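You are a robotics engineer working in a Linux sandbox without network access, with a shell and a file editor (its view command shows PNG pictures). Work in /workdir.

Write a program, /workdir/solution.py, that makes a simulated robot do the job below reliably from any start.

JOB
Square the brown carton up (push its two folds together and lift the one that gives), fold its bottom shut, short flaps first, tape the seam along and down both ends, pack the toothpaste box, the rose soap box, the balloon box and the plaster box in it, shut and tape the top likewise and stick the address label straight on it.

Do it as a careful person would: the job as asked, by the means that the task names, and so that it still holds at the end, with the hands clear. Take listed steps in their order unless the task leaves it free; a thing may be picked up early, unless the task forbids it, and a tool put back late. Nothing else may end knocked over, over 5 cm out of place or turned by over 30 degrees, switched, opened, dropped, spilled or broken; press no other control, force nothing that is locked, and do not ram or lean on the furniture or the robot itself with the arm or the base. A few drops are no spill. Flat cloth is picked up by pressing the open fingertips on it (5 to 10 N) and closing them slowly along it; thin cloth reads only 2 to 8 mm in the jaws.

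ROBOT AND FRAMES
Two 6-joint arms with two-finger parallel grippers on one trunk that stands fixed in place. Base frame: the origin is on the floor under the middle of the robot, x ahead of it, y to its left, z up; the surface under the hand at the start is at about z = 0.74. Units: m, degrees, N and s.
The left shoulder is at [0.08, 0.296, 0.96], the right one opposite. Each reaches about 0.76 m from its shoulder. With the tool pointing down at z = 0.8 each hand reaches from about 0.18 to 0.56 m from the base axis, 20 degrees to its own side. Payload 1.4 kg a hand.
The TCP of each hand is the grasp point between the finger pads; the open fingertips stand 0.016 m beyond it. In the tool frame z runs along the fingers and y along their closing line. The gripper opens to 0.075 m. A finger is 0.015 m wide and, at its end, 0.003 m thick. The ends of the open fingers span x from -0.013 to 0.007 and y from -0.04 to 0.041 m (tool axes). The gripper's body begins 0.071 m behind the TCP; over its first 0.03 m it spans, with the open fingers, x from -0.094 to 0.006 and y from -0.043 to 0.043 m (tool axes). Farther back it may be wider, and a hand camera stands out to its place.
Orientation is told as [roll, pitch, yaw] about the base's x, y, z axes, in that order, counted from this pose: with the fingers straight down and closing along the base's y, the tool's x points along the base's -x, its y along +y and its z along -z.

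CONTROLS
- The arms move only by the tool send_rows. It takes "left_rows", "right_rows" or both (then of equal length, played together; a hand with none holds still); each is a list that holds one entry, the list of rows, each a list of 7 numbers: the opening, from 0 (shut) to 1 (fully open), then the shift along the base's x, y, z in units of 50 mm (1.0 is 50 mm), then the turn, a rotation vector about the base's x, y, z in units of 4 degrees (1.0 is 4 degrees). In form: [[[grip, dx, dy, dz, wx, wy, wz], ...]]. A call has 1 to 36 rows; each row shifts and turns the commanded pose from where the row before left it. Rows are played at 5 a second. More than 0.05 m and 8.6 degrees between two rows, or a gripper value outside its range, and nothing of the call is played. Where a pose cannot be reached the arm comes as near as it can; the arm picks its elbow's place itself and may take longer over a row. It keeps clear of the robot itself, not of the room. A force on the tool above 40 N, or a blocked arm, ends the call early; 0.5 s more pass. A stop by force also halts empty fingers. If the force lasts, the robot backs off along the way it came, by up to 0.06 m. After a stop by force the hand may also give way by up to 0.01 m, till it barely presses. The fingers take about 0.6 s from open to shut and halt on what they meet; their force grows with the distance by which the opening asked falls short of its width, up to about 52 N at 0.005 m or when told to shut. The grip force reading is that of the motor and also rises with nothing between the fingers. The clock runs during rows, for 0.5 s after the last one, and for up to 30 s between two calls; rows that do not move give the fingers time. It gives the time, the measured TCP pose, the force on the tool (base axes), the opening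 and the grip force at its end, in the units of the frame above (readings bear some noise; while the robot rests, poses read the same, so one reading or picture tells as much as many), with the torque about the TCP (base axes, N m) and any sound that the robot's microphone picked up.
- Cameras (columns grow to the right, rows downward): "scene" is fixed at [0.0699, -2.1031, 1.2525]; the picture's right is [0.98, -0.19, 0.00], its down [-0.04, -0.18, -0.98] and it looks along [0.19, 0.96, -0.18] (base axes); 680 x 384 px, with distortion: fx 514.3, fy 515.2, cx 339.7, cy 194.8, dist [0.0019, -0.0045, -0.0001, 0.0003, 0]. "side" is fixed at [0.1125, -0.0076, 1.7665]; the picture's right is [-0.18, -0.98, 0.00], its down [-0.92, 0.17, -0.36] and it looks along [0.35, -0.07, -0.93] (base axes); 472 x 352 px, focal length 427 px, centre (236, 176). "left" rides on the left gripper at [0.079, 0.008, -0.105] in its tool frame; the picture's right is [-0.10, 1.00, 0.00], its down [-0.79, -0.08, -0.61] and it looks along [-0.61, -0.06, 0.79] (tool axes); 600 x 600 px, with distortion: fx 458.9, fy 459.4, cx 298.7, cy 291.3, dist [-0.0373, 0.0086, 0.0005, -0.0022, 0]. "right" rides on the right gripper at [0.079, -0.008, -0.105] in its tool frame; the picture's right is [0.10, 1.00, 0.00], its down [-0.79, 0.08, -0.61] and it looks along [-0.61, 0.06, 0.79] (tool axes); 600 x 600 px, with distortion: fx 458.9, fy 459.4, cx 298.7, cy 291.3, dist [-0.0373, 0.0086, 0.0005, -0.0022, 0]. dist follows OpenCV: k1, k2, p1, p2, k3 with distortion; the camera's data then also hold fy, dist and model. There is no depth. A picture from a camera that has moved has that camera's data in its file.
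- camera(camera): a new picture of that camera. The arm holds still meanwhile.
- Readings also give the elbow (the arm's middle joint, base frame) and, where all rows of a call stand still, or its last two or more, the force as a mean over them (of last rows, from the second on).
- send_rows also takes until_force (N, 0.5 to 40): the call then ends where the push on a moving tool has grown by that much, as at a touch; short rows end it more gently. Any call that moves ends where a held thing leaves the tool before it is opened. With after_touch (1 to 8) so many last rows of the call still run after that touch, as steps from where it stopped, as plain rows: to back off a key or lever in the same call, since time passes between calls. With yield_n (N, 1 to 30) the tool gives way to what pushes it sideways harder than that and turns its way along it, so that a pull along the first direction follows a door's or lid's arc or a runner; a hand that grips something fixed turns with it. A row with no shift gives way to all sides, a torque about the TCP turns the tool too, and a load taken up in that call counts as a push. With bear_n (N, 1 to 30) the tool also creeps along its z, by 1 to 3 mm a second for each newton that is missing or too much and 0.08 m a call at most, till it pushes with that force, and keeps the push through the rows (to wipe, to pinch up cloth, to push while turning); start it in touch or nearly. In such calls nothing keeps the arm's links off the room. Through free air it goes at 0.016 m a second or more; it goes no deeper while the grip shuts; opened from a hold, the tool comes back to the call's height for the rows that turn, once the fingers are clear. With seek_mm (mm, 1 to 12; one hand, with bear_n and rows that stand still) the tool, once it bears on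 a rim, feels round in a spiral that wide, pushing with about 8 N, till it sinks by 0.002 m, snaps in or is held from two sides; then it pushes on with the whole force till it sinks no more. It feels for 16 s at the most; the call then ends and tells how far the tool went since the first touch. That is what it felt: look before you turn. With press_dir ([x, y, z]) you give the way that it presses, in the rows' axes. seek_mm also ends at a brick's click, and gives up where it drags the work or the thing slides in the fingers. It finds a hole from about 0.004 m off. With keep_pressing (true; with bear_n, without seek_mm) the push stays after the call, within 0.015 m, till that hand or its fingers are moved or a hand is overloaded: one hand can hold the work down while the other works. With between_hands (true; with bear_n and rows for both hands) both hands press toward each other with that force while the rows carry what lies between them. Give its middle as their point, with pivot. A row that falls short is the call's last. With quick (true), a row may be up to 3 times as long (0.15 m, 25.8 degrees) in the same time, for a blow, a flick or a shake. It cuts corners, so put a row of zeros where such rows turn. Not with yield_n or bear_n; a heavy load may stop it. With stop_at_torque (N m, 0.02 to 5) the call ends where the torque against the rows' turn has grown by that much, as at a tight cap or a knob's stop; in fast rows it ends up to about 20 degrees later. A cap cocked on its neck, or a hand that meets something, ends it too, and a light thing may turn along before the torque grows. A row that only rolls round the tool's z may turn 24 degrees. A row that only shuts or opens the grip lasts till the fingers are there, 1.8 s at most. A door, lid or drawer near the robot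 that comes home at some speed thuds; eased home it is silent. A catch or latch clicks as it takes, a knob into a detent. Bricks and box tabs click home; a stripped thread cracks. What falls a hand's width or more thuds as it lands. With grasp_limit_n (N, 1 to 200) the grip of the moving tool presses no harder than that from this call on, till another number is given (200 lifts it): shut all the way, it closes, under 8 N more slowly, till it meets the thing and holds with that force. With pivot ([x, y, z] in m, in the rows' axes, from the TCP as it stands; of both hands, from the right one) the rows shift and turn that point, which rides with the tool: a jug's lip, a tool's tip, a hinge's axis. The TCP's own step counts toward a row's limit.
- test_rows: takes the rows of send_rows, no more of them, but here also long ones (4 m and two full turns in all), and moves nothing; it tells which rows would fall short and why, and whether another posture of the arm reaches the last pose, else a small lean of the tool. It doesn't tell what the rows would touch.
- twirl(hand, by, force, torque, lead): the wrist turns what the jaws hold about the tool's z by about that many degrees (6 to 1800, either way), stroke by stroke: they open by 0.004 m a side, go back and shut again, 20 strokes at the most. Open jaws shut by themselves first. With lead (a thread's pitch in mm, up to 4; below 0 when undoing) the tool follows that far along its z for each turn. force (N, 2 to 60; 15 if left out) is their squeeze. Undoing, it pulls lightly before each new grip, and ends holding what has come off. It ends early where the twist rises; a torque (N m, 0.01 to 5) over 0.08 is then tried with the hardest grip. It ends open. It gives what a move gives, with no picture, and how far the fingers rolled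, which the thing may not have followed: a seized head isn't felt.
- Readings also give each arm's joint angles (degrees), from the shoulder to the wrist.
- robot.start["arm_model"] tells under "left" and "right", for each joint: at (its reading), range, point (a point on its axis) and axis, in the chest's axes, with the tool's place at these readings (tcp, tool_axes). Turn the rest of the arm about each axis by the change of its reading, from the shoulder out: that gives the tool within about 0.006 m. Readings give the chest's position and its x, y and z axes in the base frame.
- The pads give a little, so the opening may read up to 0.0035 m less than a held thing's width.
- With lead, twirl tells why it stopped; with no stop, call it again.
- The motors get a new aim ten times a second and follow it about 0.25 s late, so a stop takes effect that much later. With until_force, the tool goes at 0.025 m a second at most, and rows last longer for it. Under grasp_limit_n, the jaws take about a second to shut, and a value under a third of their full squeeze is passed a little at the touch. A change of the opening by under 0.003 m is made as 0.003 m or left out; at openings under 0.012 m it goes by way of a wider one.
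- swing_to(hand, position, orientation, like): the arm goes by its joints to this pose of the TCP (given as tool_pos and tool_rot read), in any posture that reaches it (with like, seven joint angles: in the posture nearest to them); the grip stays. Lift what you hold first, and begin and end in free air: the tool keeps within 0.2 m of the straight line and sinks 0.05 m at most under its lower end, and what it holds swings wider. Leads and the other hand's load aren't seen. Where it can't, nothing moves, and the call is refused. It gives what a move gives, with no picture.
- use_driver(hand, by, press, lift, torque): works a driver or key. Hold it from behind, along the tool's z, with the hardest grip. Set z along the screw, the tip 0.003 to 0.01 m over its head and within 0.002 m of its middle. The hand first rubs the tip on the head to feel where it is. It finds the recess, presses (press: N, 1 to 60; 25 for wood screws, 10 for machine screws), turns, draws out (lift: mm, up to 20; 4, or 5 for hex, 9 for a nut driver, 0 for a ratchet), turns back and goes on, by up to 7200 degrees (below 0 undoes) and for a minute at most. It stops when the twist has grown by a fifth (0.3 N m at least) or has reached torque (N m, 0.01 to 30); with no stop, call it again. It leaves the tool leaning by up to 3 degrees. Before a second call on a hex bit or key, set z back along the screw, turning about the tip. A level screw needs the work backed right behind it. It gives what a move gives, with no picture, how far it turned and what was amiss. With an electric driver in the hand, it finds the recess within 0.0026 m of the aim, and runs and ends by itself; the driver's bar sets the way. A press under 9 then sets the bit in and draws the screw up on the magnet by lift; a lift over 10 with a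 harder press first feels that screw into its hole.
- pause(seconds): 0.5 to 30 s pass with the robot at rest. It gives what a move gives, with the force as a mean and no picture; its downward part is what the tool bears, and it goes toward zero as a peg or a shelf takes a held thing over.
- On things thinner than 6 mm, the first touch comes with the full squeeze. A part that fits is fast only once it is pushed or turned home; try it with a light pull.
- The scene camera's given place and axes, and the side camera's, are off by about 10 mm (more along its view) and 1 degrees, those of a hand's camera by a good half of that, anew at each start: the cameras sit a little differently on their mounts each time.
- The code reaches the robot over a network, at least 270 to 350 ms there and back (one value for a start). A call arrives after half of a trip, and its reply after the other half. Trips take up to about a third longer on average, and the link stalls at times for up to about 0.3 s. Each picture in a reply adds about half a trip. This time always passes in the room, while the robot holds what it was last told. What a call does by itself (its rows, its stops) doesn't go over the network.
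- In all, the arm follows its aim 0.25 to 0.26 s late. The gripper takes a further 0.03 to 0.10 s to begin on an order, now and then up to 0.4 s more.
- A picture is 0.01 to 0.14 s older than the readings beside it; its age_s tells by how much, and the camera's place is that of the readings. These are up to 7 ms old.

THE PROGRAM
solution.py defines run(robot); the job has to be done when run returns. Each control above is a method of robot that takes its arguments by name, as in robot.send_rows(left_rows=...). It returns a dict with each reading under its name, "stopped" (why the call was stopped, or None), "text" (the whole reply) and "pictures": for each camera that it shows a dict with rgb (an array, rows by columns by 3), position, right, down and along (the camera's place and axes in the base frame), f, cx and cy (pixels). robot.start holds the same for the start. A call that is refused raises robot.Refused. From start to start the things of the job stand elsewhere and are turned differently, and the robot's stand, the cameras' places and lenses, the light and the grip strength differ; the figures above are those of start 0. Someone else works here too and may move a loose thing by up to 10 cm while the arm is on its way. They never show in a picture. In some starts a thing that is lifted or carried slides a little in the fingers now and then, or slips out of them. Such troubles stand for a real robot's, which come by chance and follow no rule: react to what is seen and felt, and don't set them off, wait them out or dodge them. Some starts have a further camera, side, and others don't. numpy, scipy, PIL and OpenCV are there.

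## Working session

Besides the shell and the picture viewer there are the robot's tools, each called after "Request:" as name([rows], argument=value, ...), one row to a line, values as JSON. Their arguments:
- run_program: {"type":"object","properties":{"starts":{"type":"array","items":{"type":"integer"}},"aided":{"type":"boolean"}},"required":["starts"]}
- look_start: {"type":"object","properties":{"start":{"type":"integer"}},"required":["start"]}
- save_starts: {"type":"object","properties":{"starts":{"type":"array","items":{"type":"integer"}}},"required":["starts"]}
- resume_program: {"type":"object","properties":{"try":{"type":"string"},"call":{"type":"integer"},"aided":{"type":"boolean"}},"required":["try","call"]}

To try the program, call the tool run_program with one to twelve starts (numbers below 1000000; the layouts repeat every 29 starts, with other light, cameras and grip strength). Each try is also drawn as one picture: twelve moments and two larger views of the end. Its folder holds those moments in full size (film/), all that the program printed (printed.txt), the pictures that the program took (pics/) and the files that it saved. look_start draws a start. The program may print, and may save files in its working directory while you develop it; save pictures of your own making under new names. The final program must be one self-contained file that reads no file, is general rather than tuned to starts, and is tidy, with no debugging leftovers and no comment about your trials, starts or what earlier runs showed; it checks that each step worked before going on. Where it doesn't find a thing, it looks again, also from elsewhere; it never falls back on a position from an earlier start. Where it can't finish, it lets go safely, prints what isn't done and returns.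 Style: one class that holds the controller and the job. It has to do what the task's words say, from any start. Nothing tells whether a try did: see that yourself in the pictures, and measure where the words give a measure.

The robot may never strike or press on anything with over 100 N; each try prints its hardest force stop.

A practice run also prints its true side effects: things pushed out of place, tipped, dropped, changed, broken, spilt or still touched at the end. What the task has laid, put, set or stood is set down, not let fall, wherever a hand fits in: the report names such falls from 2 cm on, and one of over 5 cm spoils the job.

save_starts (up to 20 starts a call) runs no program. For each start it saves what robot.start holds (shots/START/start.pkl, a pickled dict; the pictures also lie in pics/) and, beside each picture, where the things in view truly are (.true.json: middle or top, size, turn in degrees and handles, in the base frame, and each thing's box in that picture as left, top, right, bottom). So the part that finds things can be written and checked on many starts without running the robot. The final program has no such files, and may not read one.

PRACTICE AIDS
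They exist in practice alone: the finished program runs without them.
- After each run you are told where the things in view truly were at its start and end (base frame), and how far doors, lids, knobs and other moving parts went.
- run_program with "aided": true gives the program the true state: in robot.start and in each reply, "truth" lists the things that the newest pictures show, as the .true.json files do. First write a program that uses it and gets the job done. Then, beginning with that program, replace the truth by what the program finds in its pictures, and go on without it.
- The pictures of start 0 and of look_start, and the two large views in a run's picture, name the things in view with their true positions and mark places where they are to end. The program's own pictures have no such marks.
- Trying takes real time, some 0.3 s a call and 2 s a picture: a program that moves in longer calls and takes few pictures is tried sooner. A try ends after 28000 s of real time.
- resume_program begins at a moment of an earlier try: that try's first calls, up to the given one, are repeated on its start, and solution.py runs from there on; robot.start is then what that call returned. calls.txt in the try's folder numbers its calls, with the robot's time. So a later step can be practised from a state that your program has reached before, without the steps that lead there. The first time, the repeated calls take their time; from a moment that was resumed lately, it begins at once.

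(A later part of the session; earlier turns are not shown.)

Request:
run_program(starts=[1019,1020,1021,1022,1023,1024,1025,1026,1027,1028])

```text
start 1019: the program ran to its end; ended at 1669 s after 654 calls; force stops 0; side effects: none; picture: runs/101_start1019/film.png
truly, at the start (base frame, m): brown carton middle [0.394, 0.038, 0.742], turned -64.0 degrees; toothpaste box middle [0.337, 0.421, 0.756], turned -96.0 degrees; brown carton inside top [0.354, 0.019, 0.828], turned -64.0 degrees; rose soap box middle [0.345, 0.218, 0.755], turned 1.0 degrees; balloon box middle [0.452, 0.486, 0.758], turned 155.0 degrees; plaster box middle [0.321, -0.291, 0.753], turned -101.0 degrees; address label middle [0.483, 0.313, 0.815], turned -83.0 degrees; brown carton left bottom flap middle [0.298, 0.03, 0.749], turned to 0.0 degrees (shut 90.0, open 0.0); brown carton front bottom flap middle [0.31, -0.003, 0.742], turned to 0.0 degrees (shut 90.0, open 0.0); brown carton left wall middle [0.378, 0.07, 0.749], turned to 2.0 degrees (shut 90.0, open 0.0); brown carton back bottom flap middle [0.385, -0.156, 0.752], turned to 0.0 degrees (shut 90.0, open 0.0); brown carton right bottom flap middle [0.404, -0.185, 0.745], turned to -0.0 degrees (shut 90.0, open 0.0); brown carton back wall middle [0.469, -0.114, 0.752], turned to 178.0 degrees (shut 90.0, open 0.0); brown carton left top flap middle [0.459, 0.11, 0.749], turned to 0.0 degrees (shut 90.0, open 0.0); brown carton front top flap middle [0.478, 0.08, 0.742], turned to 0.0 degrees (shut 90.0, open 0.0); brown carton right wall middle [0.485, -0.146, 0.745], turned to 2.0 degrees (shut 90.0, open 0.0)
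truly, at the end (base frame, m): brown carton middle [0.546, -0.038, 0.792], turned -85.0 degrees; toothpaste box middle [0.499, -0.068, 0.763], turned 95.0 degrees; brown carton inside top [0.459, -0.046, 0.748], turned -85.0 degrees; rose soap box middle [0.441, -0.115, 0.762], turned -85.0 degrees; balloon box middle [0.462, -0.107, 0.796], turned 95.0 degrees; plaster box middle [0.43, -0.019, 0.76], turned 95.0 degrees; address label middle [0.421, -0.05, 0.845], turned -175.0 degrees; label feeder middle [0.509, 0.316, 0.777], turned -83.0 degrees; blue tape gun middle [0.52, -0.279, 0.769], turned 9.0 degrees; brown carton right top flap middle [0.466, -0.125, 0.839], turned to 90.0 degrees (shut 90.0, open 0.0); brown carton right wall middle [0.47, -0.168, 0.792], turned to 89.7 degrees (shut 90.0, open 0.0); brown carton back top flap middle [0.416, -0.051, 0.843], turned to 90.3 degrees (shut 90.0, open 0.0)
truly, parts that move: brown carton left bottom flap turns from 90 (shut) to 0 (open) degrees: 0 at the start, 0 to 130.8 on the way, 89.7 at the end; brown carton front bottom flap turns from 90 (shut) to 0 (open) degrees: 0 at the start, -0.9 to 90.3 on the way, 90 at the end; brown carton left wall turns from 90 (shut) to 0 (open) degrees: 2 at the start, 2 to 135 on the way, 89.7 at the end; brown carton back bottom flap turns from 90 (shut) to 0 (open) degrees: 0 at the start, -8.2 to 90.3 on the way, 90 at the end; brown carton right bottom flap turns from 90 (shut) to 0 (open) degrees: -0 at the start, -0.1 to 130.2 on the way, 89.7 at the end; brown carton back wall turns from 90 (shut) to 0 (open) degrees: 178 at the start, 45 to 178 on the way, 90.3 at the end; brown carton left top flap turns from 90 (shut) to 0 (open) degrees: 0 at the start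, 0 to 130 on the way, 90 at the end; brown carton front top flap turns from 90 (shut) to 0 (open) degrees: 0 at the start, -1 to 90.3 on the way, 90.2 at the end
Trying to tape the top: stopped in row 4 (right hand): the held thing left the tool; the commanded pose is now the measured one.
The job is done.

start 1020: the program ran to its end; ended at 1446 s after 553 calls; force stops 0; side effects: none; picture: runs/101_start1020/film.png
truly, at the start (base frame, m): brown carton middle [0.405, 0.155, 0.742], turned -103.0 degrees; toothpaste box middle [0.286, 0.405, 0.756], turned -92.0 degrees; brown carton inside top [0.362, 0.165, 0.828], turned -103.0 degrees; rose soap box middle [0.376, 0.393, 0.755], turned 177.0 degrees; balloon box middle [0.361, 0.525, 0.758], turned 101.0 degrees; plaster box middle [0.3, -0.2, 0.753], turned -98.0 degrees; address label middle [0.523, 0.413, 0.815], turned -62.0 degrees; brown carton back bottom flap middle [0.276, 0.011, 0.752], turned to 0.0 degrees (shut 90.0, open 0.0); brown carton right bottom flap middle [0.272, -0.025, 0.745], turned to -0.0 degrees (shut 90.0, open 0.0); brown carton back wall middle [0.367, -0.011, 0.752], turned to 178.0 degrees (shut 90.0, open 0.0); brown carton right wall middle [0.359, -0.045, 0.745], turned to 2.0 degrees (shut 90.0, open 0.0); brown carton front bottom flap middle [0.314, 0.176, 0.742], turned to 0.0 degrees (shut 90.0, open 0.0); brown carton left bottom flap middle [0.326, 0.209, 0.749], turned to 0.0 degrees (shut 90.0, open 0.0); brown carton back top flap middle [0.459, -0.032, 0.752], turned to 0.0 degrees (shut 90.0, open 0.0); brown carton right top flap middle [0.447, -0.065, 0.745], turned to -0.0 degrees (shut 90.0, open 0.0); brown carton left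 wall middle [0.413, 0.189, 0.749], turned to 2.0 degrees (shut 90.0, open 0.0)
truly, at the end (base frame, m): brown carton middle [0.541, -0.036, 0.792], turned -85.0 degrees; toothpaste box middle [0.491, -0.042, 0.763], turned 95.0 degrees; rose soap box middle [0.431, -0.088, 0.762], turned 94.0 degrees; balloon box middle [0.456, -0.078, 0.796], turned -86.0 degrees; plaster box middle [0.425, 0.005, 0.76], turned -86.0 degrees; address label middle [0.423, -0.047, 0.845], turned -175.0 degrees; blue tape gun middle [0.438, -0.263, 0.769], turned -2.0 degrees; label feeder middle [0.546, 0.425, 0.777], turned -62.0 degrees; brown carton right top flap middle [0.46, -0.122, 0.839], turned to 90.0 degrees (shut 90.0, open 0.0); brown carton right wall middle [0.464, -0.165, 0.792], turned to 88.9 degrees (shut 90.0, open 0.0); brown carton back top flap middle [0.411, -0.049, 0.843], turned to 90.2 degrees (shut 90.0, open 0.0)
truly, parts that move: brown carton back bottom flap turns from 90 (shut) to 0 (open) degrees: 0 at the start, -5.9 to 90.3 on the way, 90 at the end; brown carton right bottom flap turns from 90 (shut) to 0 (open) degrees: -0 at the start, -0.1 to 132.5 on the way, 89.7 at the end; brown carton back wall turns from 90 (shut) to 0 (open) degrees: 178 at the start, 45 to 178 on the way, 91.1 at the end; brown carton right wall turns from 90 (shut) to 0 (open) degrees: 2 at the start, 2 to 135 on the way, 88.9 at the end; brown carton front bottom flap turns from 90 (shut) to 0 (open) degrees: 0 at the start, -0.2 to 90.3 on the way, 90 at the end; brown carton left bottom flap turns from 90 (shut) to 0 (open) degrees: 0 at the start, 0 to 131.3 on the way, 89.7 at the end; brown carton back top flap turns from 90 (shut) to 0 (open) degrees: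 0 at the start, -1.1 to 90.3 on the way, 90.2 at the end; brown carton right top flap turns from 90 (shut) to 0 (open) degrees: -0 at the start, -0 to 105.5 on the way, 90 at the end
The job is done.

start 1021: the program ran to its end; ended at 1492 s after 587 calls; force stops 0; side effects: none; picture: runs/101_start1021/film.png
truly, at the start (base frame, m): brown carton middle [0.45, 0.145, 0.742], turned -90.0 degrees; toothpaste box middle [0.296, 0.422, 0.756], turned 78.0 degrees; brown carton inside top [0.405, 0.145, 0.828], turned -90.0 degrees; rose soap box middle [0.41, 0.345, 0.755], turned -93.0 degrees; balloon box middle [0.415, 0.499, 0.758], turned -8.0 degrees; plaster box middle [0.335, -0.22, 0.753], turned -93.0 degrees; address label middle [0.535, 0.39, 0.815], turned -90.0 degrees; brown carton back bottom flap middle [0.356, -0.025, 0.752], turned to 0.0 degrees (shut 90.0, open 0.0); brown carton right bottom flap middle [0.36, -0.06, 0.745], turned to -0.0 degrees (shut 90.0, open 0.0); brown carton front bottom flap middle [0.356, 0.145, 0.742], turned to 0.0 degrees (shut 90.0, open 0.0); brown carton left bottom flap middle [0.36, 0.18, 0.749], turned to 0.0 degrees (shut 90.0, open 0.0); brown carton back wall middle [0.45, -0.025, 0.752], turned to 178.0 degrees (shut 90.0, open 0.0); brown carton right wall middle [0.45, -0.06, 0.745], turned to 2.0 degrees (shut 90.0, open 0.0); label feeder middle [0.561, 0.39, 0.777], turned -90.0 degrees; brown carton left wall middle [0.45, 0.18, 0.749], turned to 2.0 degrees (shut 90.0, open 0.0); brown carton back top flap middle [0.544, -0.025, 0.752], turned to 0.0 degrees (shut 90.0, open 0.0)
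truly, at the end (base frame, m): toothpaste box middle [0.501, -0.053, 0.763], turned -85.0 degrees; brown carton inside top [0.465, -0.051, 0.748], turned -86.0 degrees; rose soap box middle [0.441, -0.095, 0.762], turned 94.0 degrees; plaster box middle [0.436, -0.003, 0.76], turned 94.0 degrees; address label middle [0.423, -0.056, 0.845], turned -176.0 degrees; label feeder middle [0.561, 0.39, 0.777], turned -90.0 degrees; blue tape gun middle [0.488, -0.289, 0.769], turned 9.0 degrees; brown carton right top flap middle [0.47, -0.131, 0.839], turned to 90.0 degrees (shut 90.0, open 0.0); brown carton right wall middle [0.474, -0.174, 0.792], turned to 89.4 degrees (shut 90.0, open 0.0); brown carton back top flap middle [0.421, -0.056, 0.843], turned to 90.3 degrees (shut 90.0, open 0.0)
truly, parts that move: brown carton back bottom flap turns from 90 (shut) to 0 (open) degrees: 0 at the start, -6.7 to 90.3 on the way, 90 at the end; brown carton right bottom flap turns from 90 (shut) to 0 (open) degrees: -0 at the start, -0.1 to 131.9 on the way, 89.7 at the end; brown carton front bottom flap turns from 90 (shut) to 0 (open) degrees: 0 at the start, 0 to 90.3 on the way, 90 at the end; brown carton left bottom flap turns from 90 (shut) to 0 (open) degrees: 0 at the start, 0 to 131.9 on the way, 89.7 at the end; brown carton back wall turns from 90 (shut) to 0 (open) degrees: 178 at the start, 45 to 178 on the way, 90.6 at the end; brown carton right wall turns from 90 (shut) to 0 (open) degrees: 2 at the start, 2 to 135 on the way, 89.4 at the end; brown carton left wall turns from 90 (shut) to 0 (open) degrees: 2 at the start, 2 to 135 on the way, 89.4 at the end; brown carton back top flap turns from 90 (shut) to 0 (open) degrees: 0 at the start, -1.9 to 90.3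 on the way, 90.3 at the end
Trying to tape the bottom: the carton is not to be seen at the tape gun.
The job is done.

start 1022: the program ran to its end; ended at 589 s after 238 calls; force stops 0; side effects: none; picture: runs/101_start1022/film.png
truly, at the start (base frame, m): brown carton middle [0.499, 0.09, 0.742], turned -113.0 degrees; toothpaste box middle [0.356, 0.324, 0.756], turned -120.0 degrees; brown carton inside top [0.458, 0.107, 0.828], turned -113.0 degrees; rose soap box middle [0.399, 0.479, 0.755], turned 108.0 degrees; balloon box middle [0.55, 0.483, 0.758], turned -98.0 degrees; plaster box middle [0.33, -0.27, 0.753], turned -87.0 degrees; address label middle [0.465, 0.331, 0.815], turned -98.0 degrees; brown carton back bottom flap middle [0.345, -0.029, 0.752], turned to 0.0 degrees (shut 90.0, open 0.0); brown carton right bottom flap middle [0.335, -0.063, 0.745], turned to -0.0 degrees (shut 90.0, open 0.0); brown carton back wall middle [0.432, -0.066, 0.752], turned to 178.0 degrees (shut 90.0, open 0.0); brown carton right wall middle [0.418, -0.099, 0.745], turned to 2.0 degrees (shut 90.0, open 0.0); brown carton front bottom flap middle [0.412, 0.127, 0.742], turned to 0.0 degrees (shut 90.0, open 0.0); brown carton left bottom flap middle [0.43, 0.158, 0.749], turned to 0.0 degrees (shut 90.0, open 0.0); brown carton back top flap middle [0.518, -0.103, 0.752], turned to 0.0 degrees (shut 90.0, open 0.0); brown carton right top flap middle [0.5, -0.134, 0.745], turned to -0.0 degrees (shut 90.0, open 0.0); brown carton left wall middle [0.512, 0.122, 0.749], turned to 2.0 degrees (shut 90.0, open 0.0)
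truly, at the end (base frame, m): brown carton middle [0.374, -0.117, 0.876], turned -88.0 degrees; toothpaste box middle [0.356, 0.324, 0.756], turned -120.0 degrees; brown carton inside top [0.461, -0.114, 0.921], turned -88.0 degrees; rose soap box middle [0.399, 0.479, 0.755], turned 108.0 degrees; balloon box middle [0.55, 0.483, 0.758], turned -98.0 degrees; plaster box middle [0.31, -0.403, 0.753], turned -91.0 degrees; address label middle [0.465, 0.331, 0.815], turned -98.0 degrees; brown carton right wall middle [0.465, -0.237, 0.876], turned to 89.3 degrees (shut 90.0, open 0.0); brown carton right bottom flap middle [0.464, -0.194, 0.925], turned to 87.7 degrees (shut 90.0, open 0.0); blue tape gun middle [0.37, -0.545, 0.769], turned 39.0 degrees; label feeder middle [0.491, 0.327, 0.777], turned -98.0 degrees; brown carton front bottom flap middle [0.408, -0.116, 0.953], turned to 52.9 degrees (shut 90.0, open 0.0); brown carton right top flap middle [0.465, -0.237, 0.787], turned to 0.0 degrees (shut 90.0, open 0.0); brown carton back bottom flap middle [0.515, -0.114, 0.956], turned to 48.4 degrees (shut 90.0, open 0.0); brown carton front top flap middle [0.375, -0.117, 0.783], turned to 1.6 degrees (shut 90.0, open 0.0); brown carton back wall middle [0.547, -0.113, 0.876], turned to 90.7 degrees (shut 90.0, open 0.0)
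truly, parts that move: brown carton back bottom flap turns from 90 (shut) to 0 (open) degrees: 0 at the start, -12.3 to 87.7 on the way, 48.4 at the end; brown carton right bottom flap turns from 90 (shut) to 0 (open) degrees: -0 at the start, -0.1 to 131.9 on the way, 87.7 at the end; brown carton back wall turns from 90 (shut) to 0 (open) degrees: 178 at the start, 45 to 178 on the way, 90.7 at the end; brown carton right wall turns from 90 (shut) to 0 (open) degrees: 2 at the start, 2 to 135 on the way, 89.3 at the end; brown carton front bottom flap turns from 90 (shut) to 0 (open) degrees: 0 at the start, -1.9 to 90.3 on the way, 52.9 at the end; brown carton left bottom flap turns from 90 (shut) to 0 (open) degrees: 0 at the start, 0 to 128.2 on the way, 88 at the end; brown carton back top flap turns from 90 (shut) to 0 (open) degrees: 0 at the start, -1.7 to 0.2 on the way, -0 at the end; brown carton right top flap turns from 90 (shut) to 0 (open) degrees: -0 at the start, -0 to -0 on the way, 0 at the end
Trying to tape the bottom: the carton has been moved.
Trying to tape the bottom: the carton has been moved.
Trying to tape the bottom: the carton has been moved.
Trying to tape the bottom: the carton has been moved.
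Not done: tape the bottom, turn the carton over, pack the toothpaste box, pack the rose soap box, pack the balloon box, pack the plaster box, fold the top shut, tape the top, peel the label off, lay it on the carton, press it down, put the tape gun back, take the hands away.

start 1023: the program ran to its end; ended at 1444 s after 571 calls; force stops 0; side effects: none; picture: runs/101_start1023/film.png
truly, at the start (base frame, m): brown carton middle [0.444, 0.017, 0.742], turned -82.0 degrees; toothpaste box middle [0.446, 0.279, 0.756], turned -99.0 degrees; brown carton inside top [0.4, 0.011, 0.828], turned -82.0 degrees; rose soap box middle [0.543, 0.25, 0.755], turned -103.0 degrees; balloon box middle [0.565, 0.457, 0.758], turned -58.0 degrees; plaster box middle [0.425, -0.32, 0.753], turned -87.0 degrees; address label middle [0.648, 0.271, 0.815], turned -83.0 degrees; brown carton right bottom flap middle [0.384, -0.198, 0.745], turned to -0.0 degrees (shut 90.0, open 0.0); brown carton left bottom flap middle [0.35, 0.039, 0.749], turned to 0.0 degrees (shut 90.0, open 0.0); brown carton back bottom flap middle [0.375, -0.164, 0.752], turned to 0.0 degrees (shut 90.0, open 0.0); brown carton left wall middle [0.439, 0.052, 0.749], turned to 2.0 degrees (shut 90.0, open 0.0); blue tape gun middle [0.55, -0.422, 0.769], turned 10.0 degrees; brown carton front bottom flap middle [0.351, 0.004, 0.742], turned to 0.0 degrees (shut 90.0, open 0.0); brown carton right wall middle [0.473, -0.186, 0.745], turned to 2.0 degrees (shut 90.0, open 0.0); brown carton left top flap middle [0.528, 0.065, 0.749], turned to 0.0 degrees (shut 90.0, open 0.0); brown carton back wall middle [0.468, -0.151, 0.752], turned to 178.0 degrees (shut 90.0, open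 0.0)
truly, at the end (base frame, m): toothpaste box middle [0.495, -0.121, 0.763], turned -91.0 degrees; brown carton inside top [0.459, -0.116, 0.748], turned -88.0 degrees; rose soap box middle [0.432, -0.164, 0.762], turned 91.0 degrees; balloon box middle [0.46, -0.15, 0.796], turned -89.0 degrees; plaster box middle [0.433, -0.062, 0.76], turned 92.0 degrees; address label middle [0.415, -0.119, 0.845], turned -179.0 degrees; brown carton right top flap middle [0.461, -0.195, 0.839], turned to 90.0 degrees (shut 90.0, open 0.0); brown carton right wall middle [0.463, -0.238, 0.792], turned to 89.6 degrees (shut 90.0, open 0.0); brown carton back top flap middle [0.416, -0.118, 0.843], turned to 90.3 degrees (shut 90.0, open 0.0); blue tape gun middle [0.555, -0.421, 0.769], turned 9.0 degrees; brown carton back wall middle [0.372, -0.12, 0.792], turned to 90.4 degrees (shut 90.0, open 0.0); brown carton front top flap middle [0.503, -0.115, 0.843], turned to 90.2 degrees (shut 90.0, open 0.0)
truly, parts that move: brown carton right bottom flap turns from 90 (shut) to 0 (open) degrees: -0 at the start, -0.2 to 131.2 on the way, 89.7 at the end; brown carton left bottom flap turns from 90 (shut) to 0 (open) degrees: 0 at the start, 0 to 127.8 on the way, 89.7 at the end; brown carton back bottom flap turns from 90 (shut) to 0 (open) degrees: 0 at the start, -11 to 90.3 on the way, 90 at the end; brown carton left wall turns from 90 (shut) to 0 (open) degrees: 2 at the start, 2 to 135 on the way, 89.6 at the end; brown carton front bottom flap turns from 90 (shut) to 0 (open) degrees: 0 at the start, -1.2 to 90.3 on the way, 90 at the end; brown carton right wall turns from 90 (shut) to 0 (open) degrees: 2 at the start, 2 to 135 on the way, 89.6 at the end; brown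 carton left top flap turns from 90 (shut) to 0 (open) degrees: 0 at the start, 0 to 133.2 on the way, 90 at the end; brown carton back wall turns from 90 (shut) to 0 (open) degrees: 178 at the start, 45 to 178 on the way, 90.4 at the end
The job is done.

start 1024: the program ran to its end; ended at 1373 s after 563 calls; force stops 0; side effects: none; picture: runs/101_start1024/film.png
truly, at the start (base frame, m): brown carton middle [0.435, 0.044, 0.742], turned -76.0 degrees; toothpaste box middle [0.382, 0.448, 0.756], turned 45.0 degrees; brown carton inside top [0.391, 0.033, 0.828], turned -76.0 degrees; rose soap box middle [0.476, 0.243, 0.755], turned -157.0 degrees; balloon box middle [0.502, 0.429, 0.758], turned 176.0 degrees; plaster box middle [0.443, -0.361, 0.753], turned -83.0 degrees; address label middle [0.603, 0.273, 0.815], turned -94.0 degrees; brown carton front bottom flap middle [0.344, 0.021, 0.742], turned to 0.0 degrees (shut 90.0, open 0.0); brown carton back bottom flap middle [0.386, -0.144, 0.752], turned to 0.0 degrees (shut 90.0, open 0.0); brown carton left bottom flap middle [0.339, 0.056, 0.749], turned to 0.0 degrees (shut 90.0, open 0.0); brown carton right bottom flap middle [0.399, -0.177, 0.745], turned to -0.0 degrees (shut 90.0, open 0.0); brown carton back wall middle [0.477, -0.12, 0.752], turned to 178.0 degrees (shut 90.0, open 0.0); brown carton left wall middle [0.426, 0.078, 0.749], turned to 2.0 degrees (shut 90.0, open 0.0); brown carton right wall middle [0.486, -0.155, 0.745], turned to 2.0 degrees (shut 90.0, open 0.0); brown carton left top flap middle [0.513, 0.101, 0.749], turned to 0.0 degrees (shut 90.0, open 0.0); label feeder middle [0.629, 0.271, 0.777], turned -94.0 degrees
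truly, at the end (base frame, m): toothpaste box middle [0.503, -0.119, 0.763], turned -88.0 degrees; brown carton inside top [0.465, -0.114, 0.748], turned -89.0 degrees; rose soap box middle [0.442, -0.158, 0.762], turned -89.0 degrees; balloon box middle [0.463, -0.151, 0.796], turned 90.0 degrees; plaster box middle [0.44, -0.065, 0.76], turned 90.0 degrees; address label middle [0.426, -0.114, 0.845], turned -179.0 degrees; brown carton right top flap middle [0.466, -0.194, 0.839], turned to 90.0 degrees (shut 90.0, open 0.0); brown carton right wall middle [0.467, -0.238, 0.792], turned to 89.0 degrees (shut 90.0, open 0.0); blue tape gun middle [0.542, -0.381, 0.769], turned 30.0 degrees; brown carton back top flap middle [0.422, -0.118, 0.843], turned to 90.3 degrees (shut 90.0, open 0.0); brown carton back wall middle [0.379, -0.118, 0.792], turned to 91.0 degrees (shut 90.0, open 0.0); brown carton front top flap middle [0.509, -0.114, 0.843], turned to 90.2 degrees (shut 90.0, open 0.0); label feeder middle [0.629, 0.271, 0.777], turned -94.0 degrees
truly, parts that move: brown carton front bottom flap turns from 90 (shut) to 0 (open) degrees: 0 at the start, -0.4 to 90.3 on the way, 90 at the end; brown carton back bottom flap turns from 90 (shut) to 0 (open) degrees: 0 at the start, -10.1 to 90.3 on the way, 90 at the end; brown carton left bottom flap turns from 90 (shut) to 0 (open) degrees: 0 at the start, 0 to 128.7 on the way, 89.7 at the end; brown carton right bottom flap turns from 90 (shut) to 0 (open) degrees: -0 at the start, -0.1 to 131.5 on the way, 89.7 at the end; brown carton back wall turns from 90 (shut) to 0 (open) degrees: 178 at the start, 45 to 178 on the way, 91 at the end; brown carton left wall turns from 90 (shut) to 0 (open) degrees: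 2 at the start, 2 to 135 on the way, 89 at the end; brown carton right wall turns from 90 (shut) to 0 (open) degrees: 2 at the start, 2 to 135 on the way, 89 at the end; brown carton left top flap turns from 90 (shut) to 0 (open) degrees: 0 at the start, 0 to 131.1 on the way, 90 at the end
Trying to put the tape gun back: stopped in row 1 (right hand): the held thing left the tool; the commanded pose is now the measured one.
The job is done.

start 1025: the program ran to its end; ended at 1581 s after 629 calls; force stops 0; side effects: none; picture: runs/101_start1025/film.png
truly, at the start (base frame, m): brown carton middle [0.483, 0.148, 0.742], turned -85.0 degrees; toothpaste box middle [0.41, 0.369, 0.756], turned 103.0 degrees; brown carton inside top [0.438, 0.144, 0.828], turned -85.0 degrees; rose soap box middle [0.519, 0.344, 0.755], turned -51.0 degrees; balloon box middle [0.436, 0.506, 0.758], turned -56.0 degrees; plaster box middle [0.471, -0.193, 0.753], turned -78.0 degrees; address label middle [0.651, 0.356, 0.815], turned -95.0 degrees; brown carton back bottom flap middle [0.404, -0.029, 0.752], turned to 0.0 degrees (shut 90.0, open 0.0); brown carton right bottom flap middle [0.411, -0.064, 0.745], turned to -0.0 degrees (shut 90.0, open 0.0); brown carton front bottom flap middle [0.389, 0.14, 0.742], turned to 0.0 degrees (shut 90.0, open 0.0); brown carton left bottom flap middle [0.39, 0.175, 0.749], turned to 0.0 degrees (shut 90.0, open 0.0); brown carton back wall middle [0.497, -0.021, 0.752], turned to 178.0 degrees (shut 90.0, open 0.0); brown carton left wall middle [0.48, 0.183, 0.749], turned to 2.0 degrees (shut 90.0, open 0.0); brown carton back top flap middle [0.591, -0.013, 0.752], turned to 0.0 degrees (shut 90.0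, open 0.0); brown carton right top flap middle [0.59, -0.048, 0.745], turned to -0.0 degrees (shut 90.0, open 0.0); brown carton front top flap middle [0.576, 0.156, 0.742], turned to 0.0 degrees (shut 90.0, open 0.0)
truly, at the end (base frame, m): toothpaste box middle [0.471, -0.092, 0.763], turned -86.0 degrees; brown carton inside top [0.433, -0.087, 0.748], turned -87.0 degrees; rose soap box middle [0.41, -0.135, 0.762], turned -87.0 degrees; balloon box middle [0.433, -0.123, 0.796], turned 93.0 degrees; plaster box middle [0.403, -0.036, 0.76], turned 92.0 degrees; address label middle [0.392, -0.091, 0.845], turned -177.0 degrees; brown carton right top flap middle [0.438, -0.166, 0.839], turned to 90.0 degrees (shut 90.0, open 0.0); brown carton right wall middle [0.44, -0.209, 0.792], turned to 89.8 degrees (shut 90.0, open 0.0); brown carton back top flap middle [0.39, -0.09, 0.843], turned to 90.3 degrees (shut 90.0, open 0.0); blue tape gun middle [0.547, -0.293, 0.769], turned -6.0 degrees; brown carton back wall middle [0.347, -0.093, 0.792], turned to 90.2 degrees (shut 90.0, open 0.0); label feeder middle [0.677, 0.354, 0.777], turned -95.0 degrees; brown carton front top flap middle [0.477, -0.085, 0.843], turned to 90.2 degrees (shut 90.0, open 0.0)
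truly, parts that move: brown carton back bottom flap turns from 90 (shut) to 0 (open) degrees: 0 at the start, -5.8 to 90.3 on the way, 90 at the end; brown carton right bottom flap turns from 90 (shut) to 0 (open) degrees: -0 at the start, -0.1 to 133.1 on the way, 89.7 at the end; brown carton front bottom flap turns from 90 (shut) to 0 (open) degrees: 0 at the start, 0 to 90.3 on the way, 90 at the end; brown carton left bottom flap turns from 90 (shut) to 0 (open) degrees: 0 at the start, 0 to 129.4 on the way, 89.7 at the end; brown carton back wall turns from 90 (shut) to 0 (open) degrees: 178 at the start, 45 to 178 on the way, 90.2 at the end; brown carton left wall turns from 90 (shut) to 0 (open) degrees: 2 at the start, 2 to 135 on the way, 89.8 at the end; brown carton back top flap turns from 90 (shut) to 0 (open) degrees: 0 at the start, -1.8 to 90.3 on the way, 90.3 at the end; brown carton right top flap turns from 90 (shut) to 0 (open) degrees: -0 at the start, -0 to 104 on the way, 90 at the end
Trying to tape the top: an arm cannot get there.
The job is done.

start 1026: the program ran to its end; ended at 1398 s after 555 calls; force stops 0; side effects: none; picture: runs/101_start1026/film.png
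truly, at the start (base frame, m): brown carton middle [0.471, 0.157, 0.742], turned -72.0 degrees; toothpaste box middle [0.441, 0.538, 0.756], turned -126.0 degrees; brown carton inside top [0.428, 0.143, 0.828], turned -72.0 degrees; rose soap box middle [0.527, 0.372, 0.755], turned -98.0 degrees; balloon box middle [0.685, 0.5, 0.758], turned 23.0 degrees; plaster box middle [0.529, -0.199, 0.753], turned -103.0 degrees; address label middle [0.694, 0.359, 0.815], turned -114.0 degrees; brown carton back bottom flap middle [0.433, -0.034, 0.752], turned to 0.0 degrees (shut 90.0, open 0.0); brown carton front bottom flap middle [0.382, 0.128, 0.742], turned to 0.0 degrees (shut 90.0, open 0.0); brown carton left bottom flap middle [0.375, 0.163, 0.749], turned to 0.0 degrees (shut 90.0, open 0.0); brown carton right bottom flap middle [0.448, -0.066, 0.745], turned to -0.0 degrees (shut 90.0, open 0.0); brown carton back wall middle [0.523, -0.005, 0.752], turned to 178.0 degrees (shut 90.0, open 0.0); brown carton left wall middle [0.46, 0.19, 0.749], turned to 2.0 degrees (shut 90.0, open 0.0); brown carton right wall middle [0.534, -0.039, 0.745], turned to 2.0 degrees (shut 90.0, open 0.0); brown carton back top flap middle [0.612, 0.023, 0.752], turned to 0.0 degrees (shut 90.0, open 0.0); brown carton front top flap middle [0.56, 0.185, 0.742], turned to 0.0 degrees (shut 90.0, open 0.0)
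truly, at the end (base frame, m): brown carton middle [0.558, -0.109, 0.792], turned -88.0 degrees; toothpaste box middle [0.508, -0.114, 0.763], turned 93.0 degrees; brown carton inside top [0.472, -0.112, 0.748], turned -88.0 degrees; rose soap box middle [0.448, -0.156, 0.762], turned 92.0 degrees; balloon box middle [0.474, -0.154, 0.796], turned -90.0 degrees; plaster box middle [0.443, -0.062, 0.76], turned -88.0 degrees; address label middle [0.433, -0.114, 0.845], turned -177.0 degrees; brown carton right top flap middle [0.474, -0.191, 0.839], turned to 90.0 degrees (shut 90.0, open 0.0); brown carton right wall middle [0.476, -0.234, 0.792], turned to 89.6 degrees (shut 90.0, open 0.0); brown carton back top flap middle [0.428, -0.115, 0.843], turned to 90.3 degrees (shut 90.0, open 0.0); brown carton back wall middle [0.385, -0.116, 0.792], turned to 90.4 degrees (shut 90.0, open 0.0); brown carton front top flap middle [0.515, -0.11, 0.843], turned to 90.2 degrees (shut 90.0, open 0.0); blue tape gun middle [0.606, -0.323, 0.769], turned 9.0 degrees; brown carton back bottom flap middle [0.428, -0.115, 0.742], turned to 90.0 degrees (shut 90.0, open 0.0)
truly, parts that move: brown carton back bottom flap turns from 90 (shut) to 0 (open) degrees: 0 at the start, -7.7 to 90.3 on the way, 90 at the end; brown carton front bottom flap turns from 90 (shut) to 0 (open) degrees: 0 at the start, -0.1 to 90.3 on the way, 90 at the end; brown carton left bottom flap turns from 90 (shut) to 0 (open) degrees: 0 at the start, 0 to 128.9 on the way, 89.7 at the end; brown carton right bottom flap turns from 90 (shut) to 0 (open) degrees: -0 at the start, -0.1 to 131.9 on the way, 89.7 at the end; brown carton back wall turns from 90 (shut) to 0 (open) degrees: 178 at the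 start, 45 to 178 on the way, 90.4 at the end; brown carton left wall turns from 90 (shut) to 0 (open) degrees: 2 at the start, 2 to 135 on the way, 89.6 at the end; brown carton right wall turns from 90 (shut) to 0 (open) degrees: 2 at the start, 2 to 135 on the way, 89.6 at the end; brown carton back top flap turns from 90 (shut) to 0 (open) degrees: 0 at the start, -2.2 to 90.3 on the way, 90.3 at the end
The job is done.

start 1027: the program ran to its end; ended at 1455 s after 569 calls; force stops 0; side effects: none; picture: runs/101_start1027/film.png
truly, at the start (base frame, m): brown carton middle [0.482, 0.014, 0.742], turned -73.0 degrees; toothpaste box middle [0.404, 0.384, 0.756], turned -63.0 degrees; brown carton inside top [0.439, 0.001, 0.828], turned -73.0 degrees; rose soap box middle [0.416, 0.255, 0.755], turned -99.0 degrees; balloon box middle [0.322, 0.194, 0.758], turned -31.0 degrees; plaster box middle [0.38, -0.291, 0.753], turned -79.0 degrees; address label middle [0.586, 0.28, 0.815], turned -104.0 degrees; brown carton left bottom flap middle [0.386, 0.022, 0.749], turned to 0.0 degrees (shut 90.0, open 0.0); brown carton front bottom flap middle [0.392, -0.013, 0.742], turned to 0.0 degrees (shut 90.0, open 0.0); brown carton left wall middle [0.472, 0.048, 0.749], turned to 2.0 degrees (shut 90.0, open 0.0); brown carton back bottom flap middle [0.442, -0.175, 0.752], turned to 0.0 degrees (shut 90.0, open 0.0); brown carton right bottom flap middle [0.456, -0.208, 0.745], turned to -0.0 degrees (shut 90.0, open 0.0); brown carton back wall middle [0.532, -0.148, 0.752], turned to 178.0 degrees (shut 90.0, open 0.0); brown carton left top flap middle [0.558, 0.074, 0.749], turned to 0.0 degrees (shut 90.0, open 0.0); brown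 carton front top flap middle [0.572, 0.042, 0.742], turned to 0.0 degrees (shut 90.0, open 0.0); label feeder middle [0.612, 0.273, 0.777], turned -104.0 degrees
truly, at the end (base frame, m): brown carton middle [0.54, -0.115, 0.792], turned -88.0 degrees; toothpaste box middle [0.491, -0.124, 0.763], turned 92.0 degrees; brown carton inside top [0.453, -0.118, 0.748], turned -88.0 degrees; rose soap box middle [0.429, -0.164, 0.762], turned 92.0 degrees; balloon box middle [0.453, -0.154, 0.796], turned -90.0 degrees; plaster box middle [0.424, -0.064, 0.76], turned 91.0 degrees; address label middle [0.415, -0.121, 0.845], turned -178.0 degrees; brown carton right top flap middle [0.456, -0.197, 0.839], turned to 90.0 degrees (shut 90.0, open 0.0); brown carton right wall middle [0.457, -0.24, 0.792], turned to 89.9 degrees (shut 90.0, open 0.0); blue tape gun middle [0.483, -0.35, 0.769], turned 14.0 degrees; brown carton back top flap middle [0.409, -0.119, 0.843], turned to 90.3 degrees (shut 90.0, open 0.0); brown carton back wall middle [0.366, -0.121, 0.792], turned to 90.1 degrees (shut 90.0, open 0.0); brown carton front top flap middle [0.496, -0.116, 0.843], turned to 90.2 degrees (shut 90.0, open 0.0); label feeder middle [0.612, 0.273, 0.777], turned -104.0 degrees
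truly, parts that move: brown carton left bottom flap turns from 90 (shut) to 0 (open) degrees: 0 at the start, 0 to 128.2 on the way, 89.7 at the end; brown carton front bottom flap turns from 90 (shut) to 0 (open) degrees: 0 at the start, -0.3 to 90.3 on the way, 90 at the end; brown carton left wall turns from 90 (shut) to 0 (open) degrees: 2 at the start, 2 to 135 on the way, 89.9 at the end; brown carton back bottom flap turns from 90 (shut) to 0 (open) degrees: 0 at the start, -9 to 90.3 on the way, 90 at the end; brown carton right bottom flap turns from 90 (shut) to 0 (open) degrees: -0 at the start, -0.1 to 132.6 on the way, 89.7 at the end; brown carton back wall turns from 90 (shut) to 0 (open) degrees: 178 at the start, 45 to 178 on the way, 90.1 at the end; brown carton left top flap turns from 90 (shut) to 0 (open) degrees: 0 at the start, 0 to 132.2 on the way, 90 at the end; brown carton front top flap turns from 90 (shut) to 0 (open) degrees: 0 at the start, -0.2 to 90.3 on the way, 90.2 at the end
The job is done.

start 1028: the program ran to its end; ended at 1495 s after 589 calls; force stops 0; side effects: none; picture: runs/101_start1028/film.png
truly, at the start (base frame, m): brown carton middle [0.42, -0.024, 0.742], turned -73.0 degrees; toothpaste box middle [0.369, 0.267, 0.756], turned 5.0 degrees; brown carton inside top [0.378, -0.037, 0.828], turned -73.0 degrees; rose soap box middle [0.38, 0.18, 0.755], turned -104.0 degrees; balloon box middle [0.411, 0.372, 0.758], turned 79.0 degrees; plaster box middle [0.323, -0.38, 0.753], turned -73.0 degrees; address label middle [0.605, 0.196, 0.815], turned -119.0 degrees; brown carton front bottom flap middle [0.331, -0.052, 0.742], turned to 0.0 degrees (shut 90.0, open 0.0); brown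 carton left bottom flap middle [0.324, -0.017, 0.749], turned to 0.0 degrees (shut 90.0, open 0.0); brown carton back bottom flap middle [0.381, -0.214, 0.752], turned to 0.0 degrees (shut 90.0, open 0.0); brown carton left wall middle [0.41, 0.01, 0.749], turned to 2.0 degrees (shut 90.0, open 0.0); brown carton right bottom flap middle [0.395, -0.246, 0.745], turned to -0.0 degrees (shut 90.0, open 0.0); brown carton back wall middle [0.471, -0.186, 0.752], turned to 178.0 degrees (shut 90.0, open 0.0); brown carton right wall middle [0.481, -0.22, 0.745], turned to 2.0 degrees (shut 90.0, open 0.0); brown carton left top flap middle [0.496, 0.036, 0.749], turned to 0.0 degrees (shut 90.0, open 0.0); brown carton front top flap middle [0.51, 0.004, 0.742], turned to 0.0 degrees (shut 90.0, open 0.0)
truly, at the end (base frame, m): brown carton middle [0.548, -0.118, 0.792], turned -87.0 degrees; toothpaste box middle [0.499, -0.125, 0.763], turned -87.0 degrees; brown carton inside top [0.461, -0.123, 0.748], turned -87.0 degrees; rose soap box middle [0.435, -0.171, 0.762], turned -84.0 degrees; balloon box middle [0.459, -0.157, 0.796], turned -86.0 degrees; plaster box middle [0.431, -0.071, 0.76], turned 93.0 degrees; address label middle [0.421, -0.128, 0.845], turned -177.0 degrees; brown carton right top flap middle [0.465, -0.202, 0.839], turned to 90.0 degrees (shut 90.0, open 0.0); brown carton right wall middle [0.468, -0.245, 0.792], turned to 89.8 degrees (shut 90.0, open 0.0); brown carton back top flap middle [0.417, -0.126, 0.843], turned to 90.3 degrees (shut 90.0, open 0.0); blue tape gun middle [0.545, -0.388, 0.769], turned 5.0 degrees; brown carton back wall middle [0.374, -0.128, 0.792], turned to 90.2 degrees (shut 90.0, open 0.0); brown carton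 front top flap middle [0.504, -0.121, 0.843], turned to 90.2 degrees (shut 90.0, open 0.0)
truly, parts that move: brown carton front bottom flap turns from 90 (shut) to 0 (open) degrees: 0 at the start, 0 to 90.3 on the way, 90 at the end; brown carton left bottom flap turns from 90 (shut) to 0 (open) degrees: 0 at the start, 0 to 129.3 on the way, 89.7 at the end; brown carton back bottom flap turns from 90 (shut) to 0 (open) degrees: 0 at the start, -5.7 to 90.3 on the way, 90 at the end; brown carton left wall turns from 90 (shut) to 0 (open) degrees: 2 at the start, 2 to 135 on the way, 89.8 at the end; brown carton right bottom flap turns from 90 (shut) to 0 (open) degrees: -0 at the start, -0.1 to 131.3 on the way, 89.7 at the end; brown carton back wall turns from 90 (shut) to 0 (open) degrees: 178 at the start, 45 to 178 on the way, 90.2 at the end; brown carton right wall turns from 90 (shut) to 0 (open) degrees: 2 at the start, 2 to 135 on the way, 89.8 at the end; brown carton left top flap turns from 90 (shut) to 0 (open) degrees: 0 at the start, 0 to 133.1 on the way, 90 at the end
Trying to pack the balloon box: stopped in row 4 (left hand): the held thing left the tool; the commanded pose is now the measured one.
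Trying to put the tape gun back: stopped in row 4 (right hand): the held thing left the tool; the commanded pose is now the measured one.
The job is done.
```

```bash
cd /workdir && for k in 1019 1020 1021 1022 1023 1024 1025 1026 1027 1028; do echo "== $k"; cat runs/101_start$k/printed.txt | cut -c1-200; ls runs/101_start$k | tr '\n' ' '; echo; done; ls runs/101_start1019/film; head -c 600 runs/101_start1019/calls.txt
```

```text
== 1019
Trying to tape the top: stopped in row 4 (right hand): the held thing left the tool; the commanded pose is now the measured one.
The job is done.
calls.txt film film.png pics printed.txt solution.py 
== 1020
The job is done.
calls.txt film film.png pics printed.txt solution.py 
== 1021
Trying to tape the bottom: the carton is not to be seen at the tape gun.
The job is done.
calls.txt film film.png pics printed.txt solution.py 
== 1022
Trying to tape the bottom: the carton has been moved.
Trying to tape the bottom: the carton has been moved.
Trying to tape the bottom: the carton has been moved.
Trying to tape the bottom: the carton has been moved.
Not done: tape the bottom, turn the carton over, pack the toothpaste box, pack the rose soap box, pack the balloon box, pack the plaster box, fold the top shut, tape the top, peel the label off, lay i
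calls.txt film film.png pics printed.txt solution.py 
== 1023
The job is done.
calls.txt film film.png pics printed.txt solution.py 
== 1024
Trying to put the tape gun back: stopped in row 1 (right hand): the held thing left the tool; the commanded pose is now the measured one.
The job is done.
calls.txt film film.png pics printed.txt solution.py 
== 1025
Trying to tape the top: an arm cannot get there.
The job is done.
calls.txt film film.png pics printed.txt solution.py 
== 1026
The job is done.
calls.txt film film.png pics printed.txt solution.py 
== 1027
The job is done.
calls.txt film film.png pics printed.txt solution.py 
== 1028
Trying to pack the balloon box: stopped in row 4 (left hand): the held thing left the tool; the commanded pose is now the measured one.
Trying to put the tape gun back: stopped in row 4 (right hand): the held thing left the tool; the commanded pose is now the measured one.
The job is done.
calls.txt film film.png pics printed.txt solution.py 
00_0s.png
01_39s.png
02_115s.png
03_176s.png
04_246s.png
05_394s.png
06_558s.png
07_879s.png
08_1031s.png
09_1209s.png
10_1495s.png
11_1669s.png
1 5.4 s send_rows
2 5.8 s camera
3 11.0 s send_rows
4 11.3 s camera
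5 14.5 s send_rows
6 15.1 s camera
7 18.2 s send_rows
8 18.6 s camera
9 22.6 s send_rows
10 23.0 s camera
11 27.0 s send_rows
12 27.4 s camera
13 30.3 s send_rows
14 30.6 s camera
15 33.6 s send_rows
16 34.0 s camera
17 38.5 s send_rows
18 38.9 s camera
19 43.5 s send_rows
20 43.8 s camera
21 48.6 s send_rows
22 48.9 s camera
23 53.8 s send_rows
24 54.2 s camera
25 58.8 s send_rows
26 59.1 s camera
27 63.7 s send_rows
28 64.0 s camera
29 94.3 s send_rows
30 98.0 s send_rows
31 98.3 s camera
32 99.8 s send_rows
33 102.8 s send_
```

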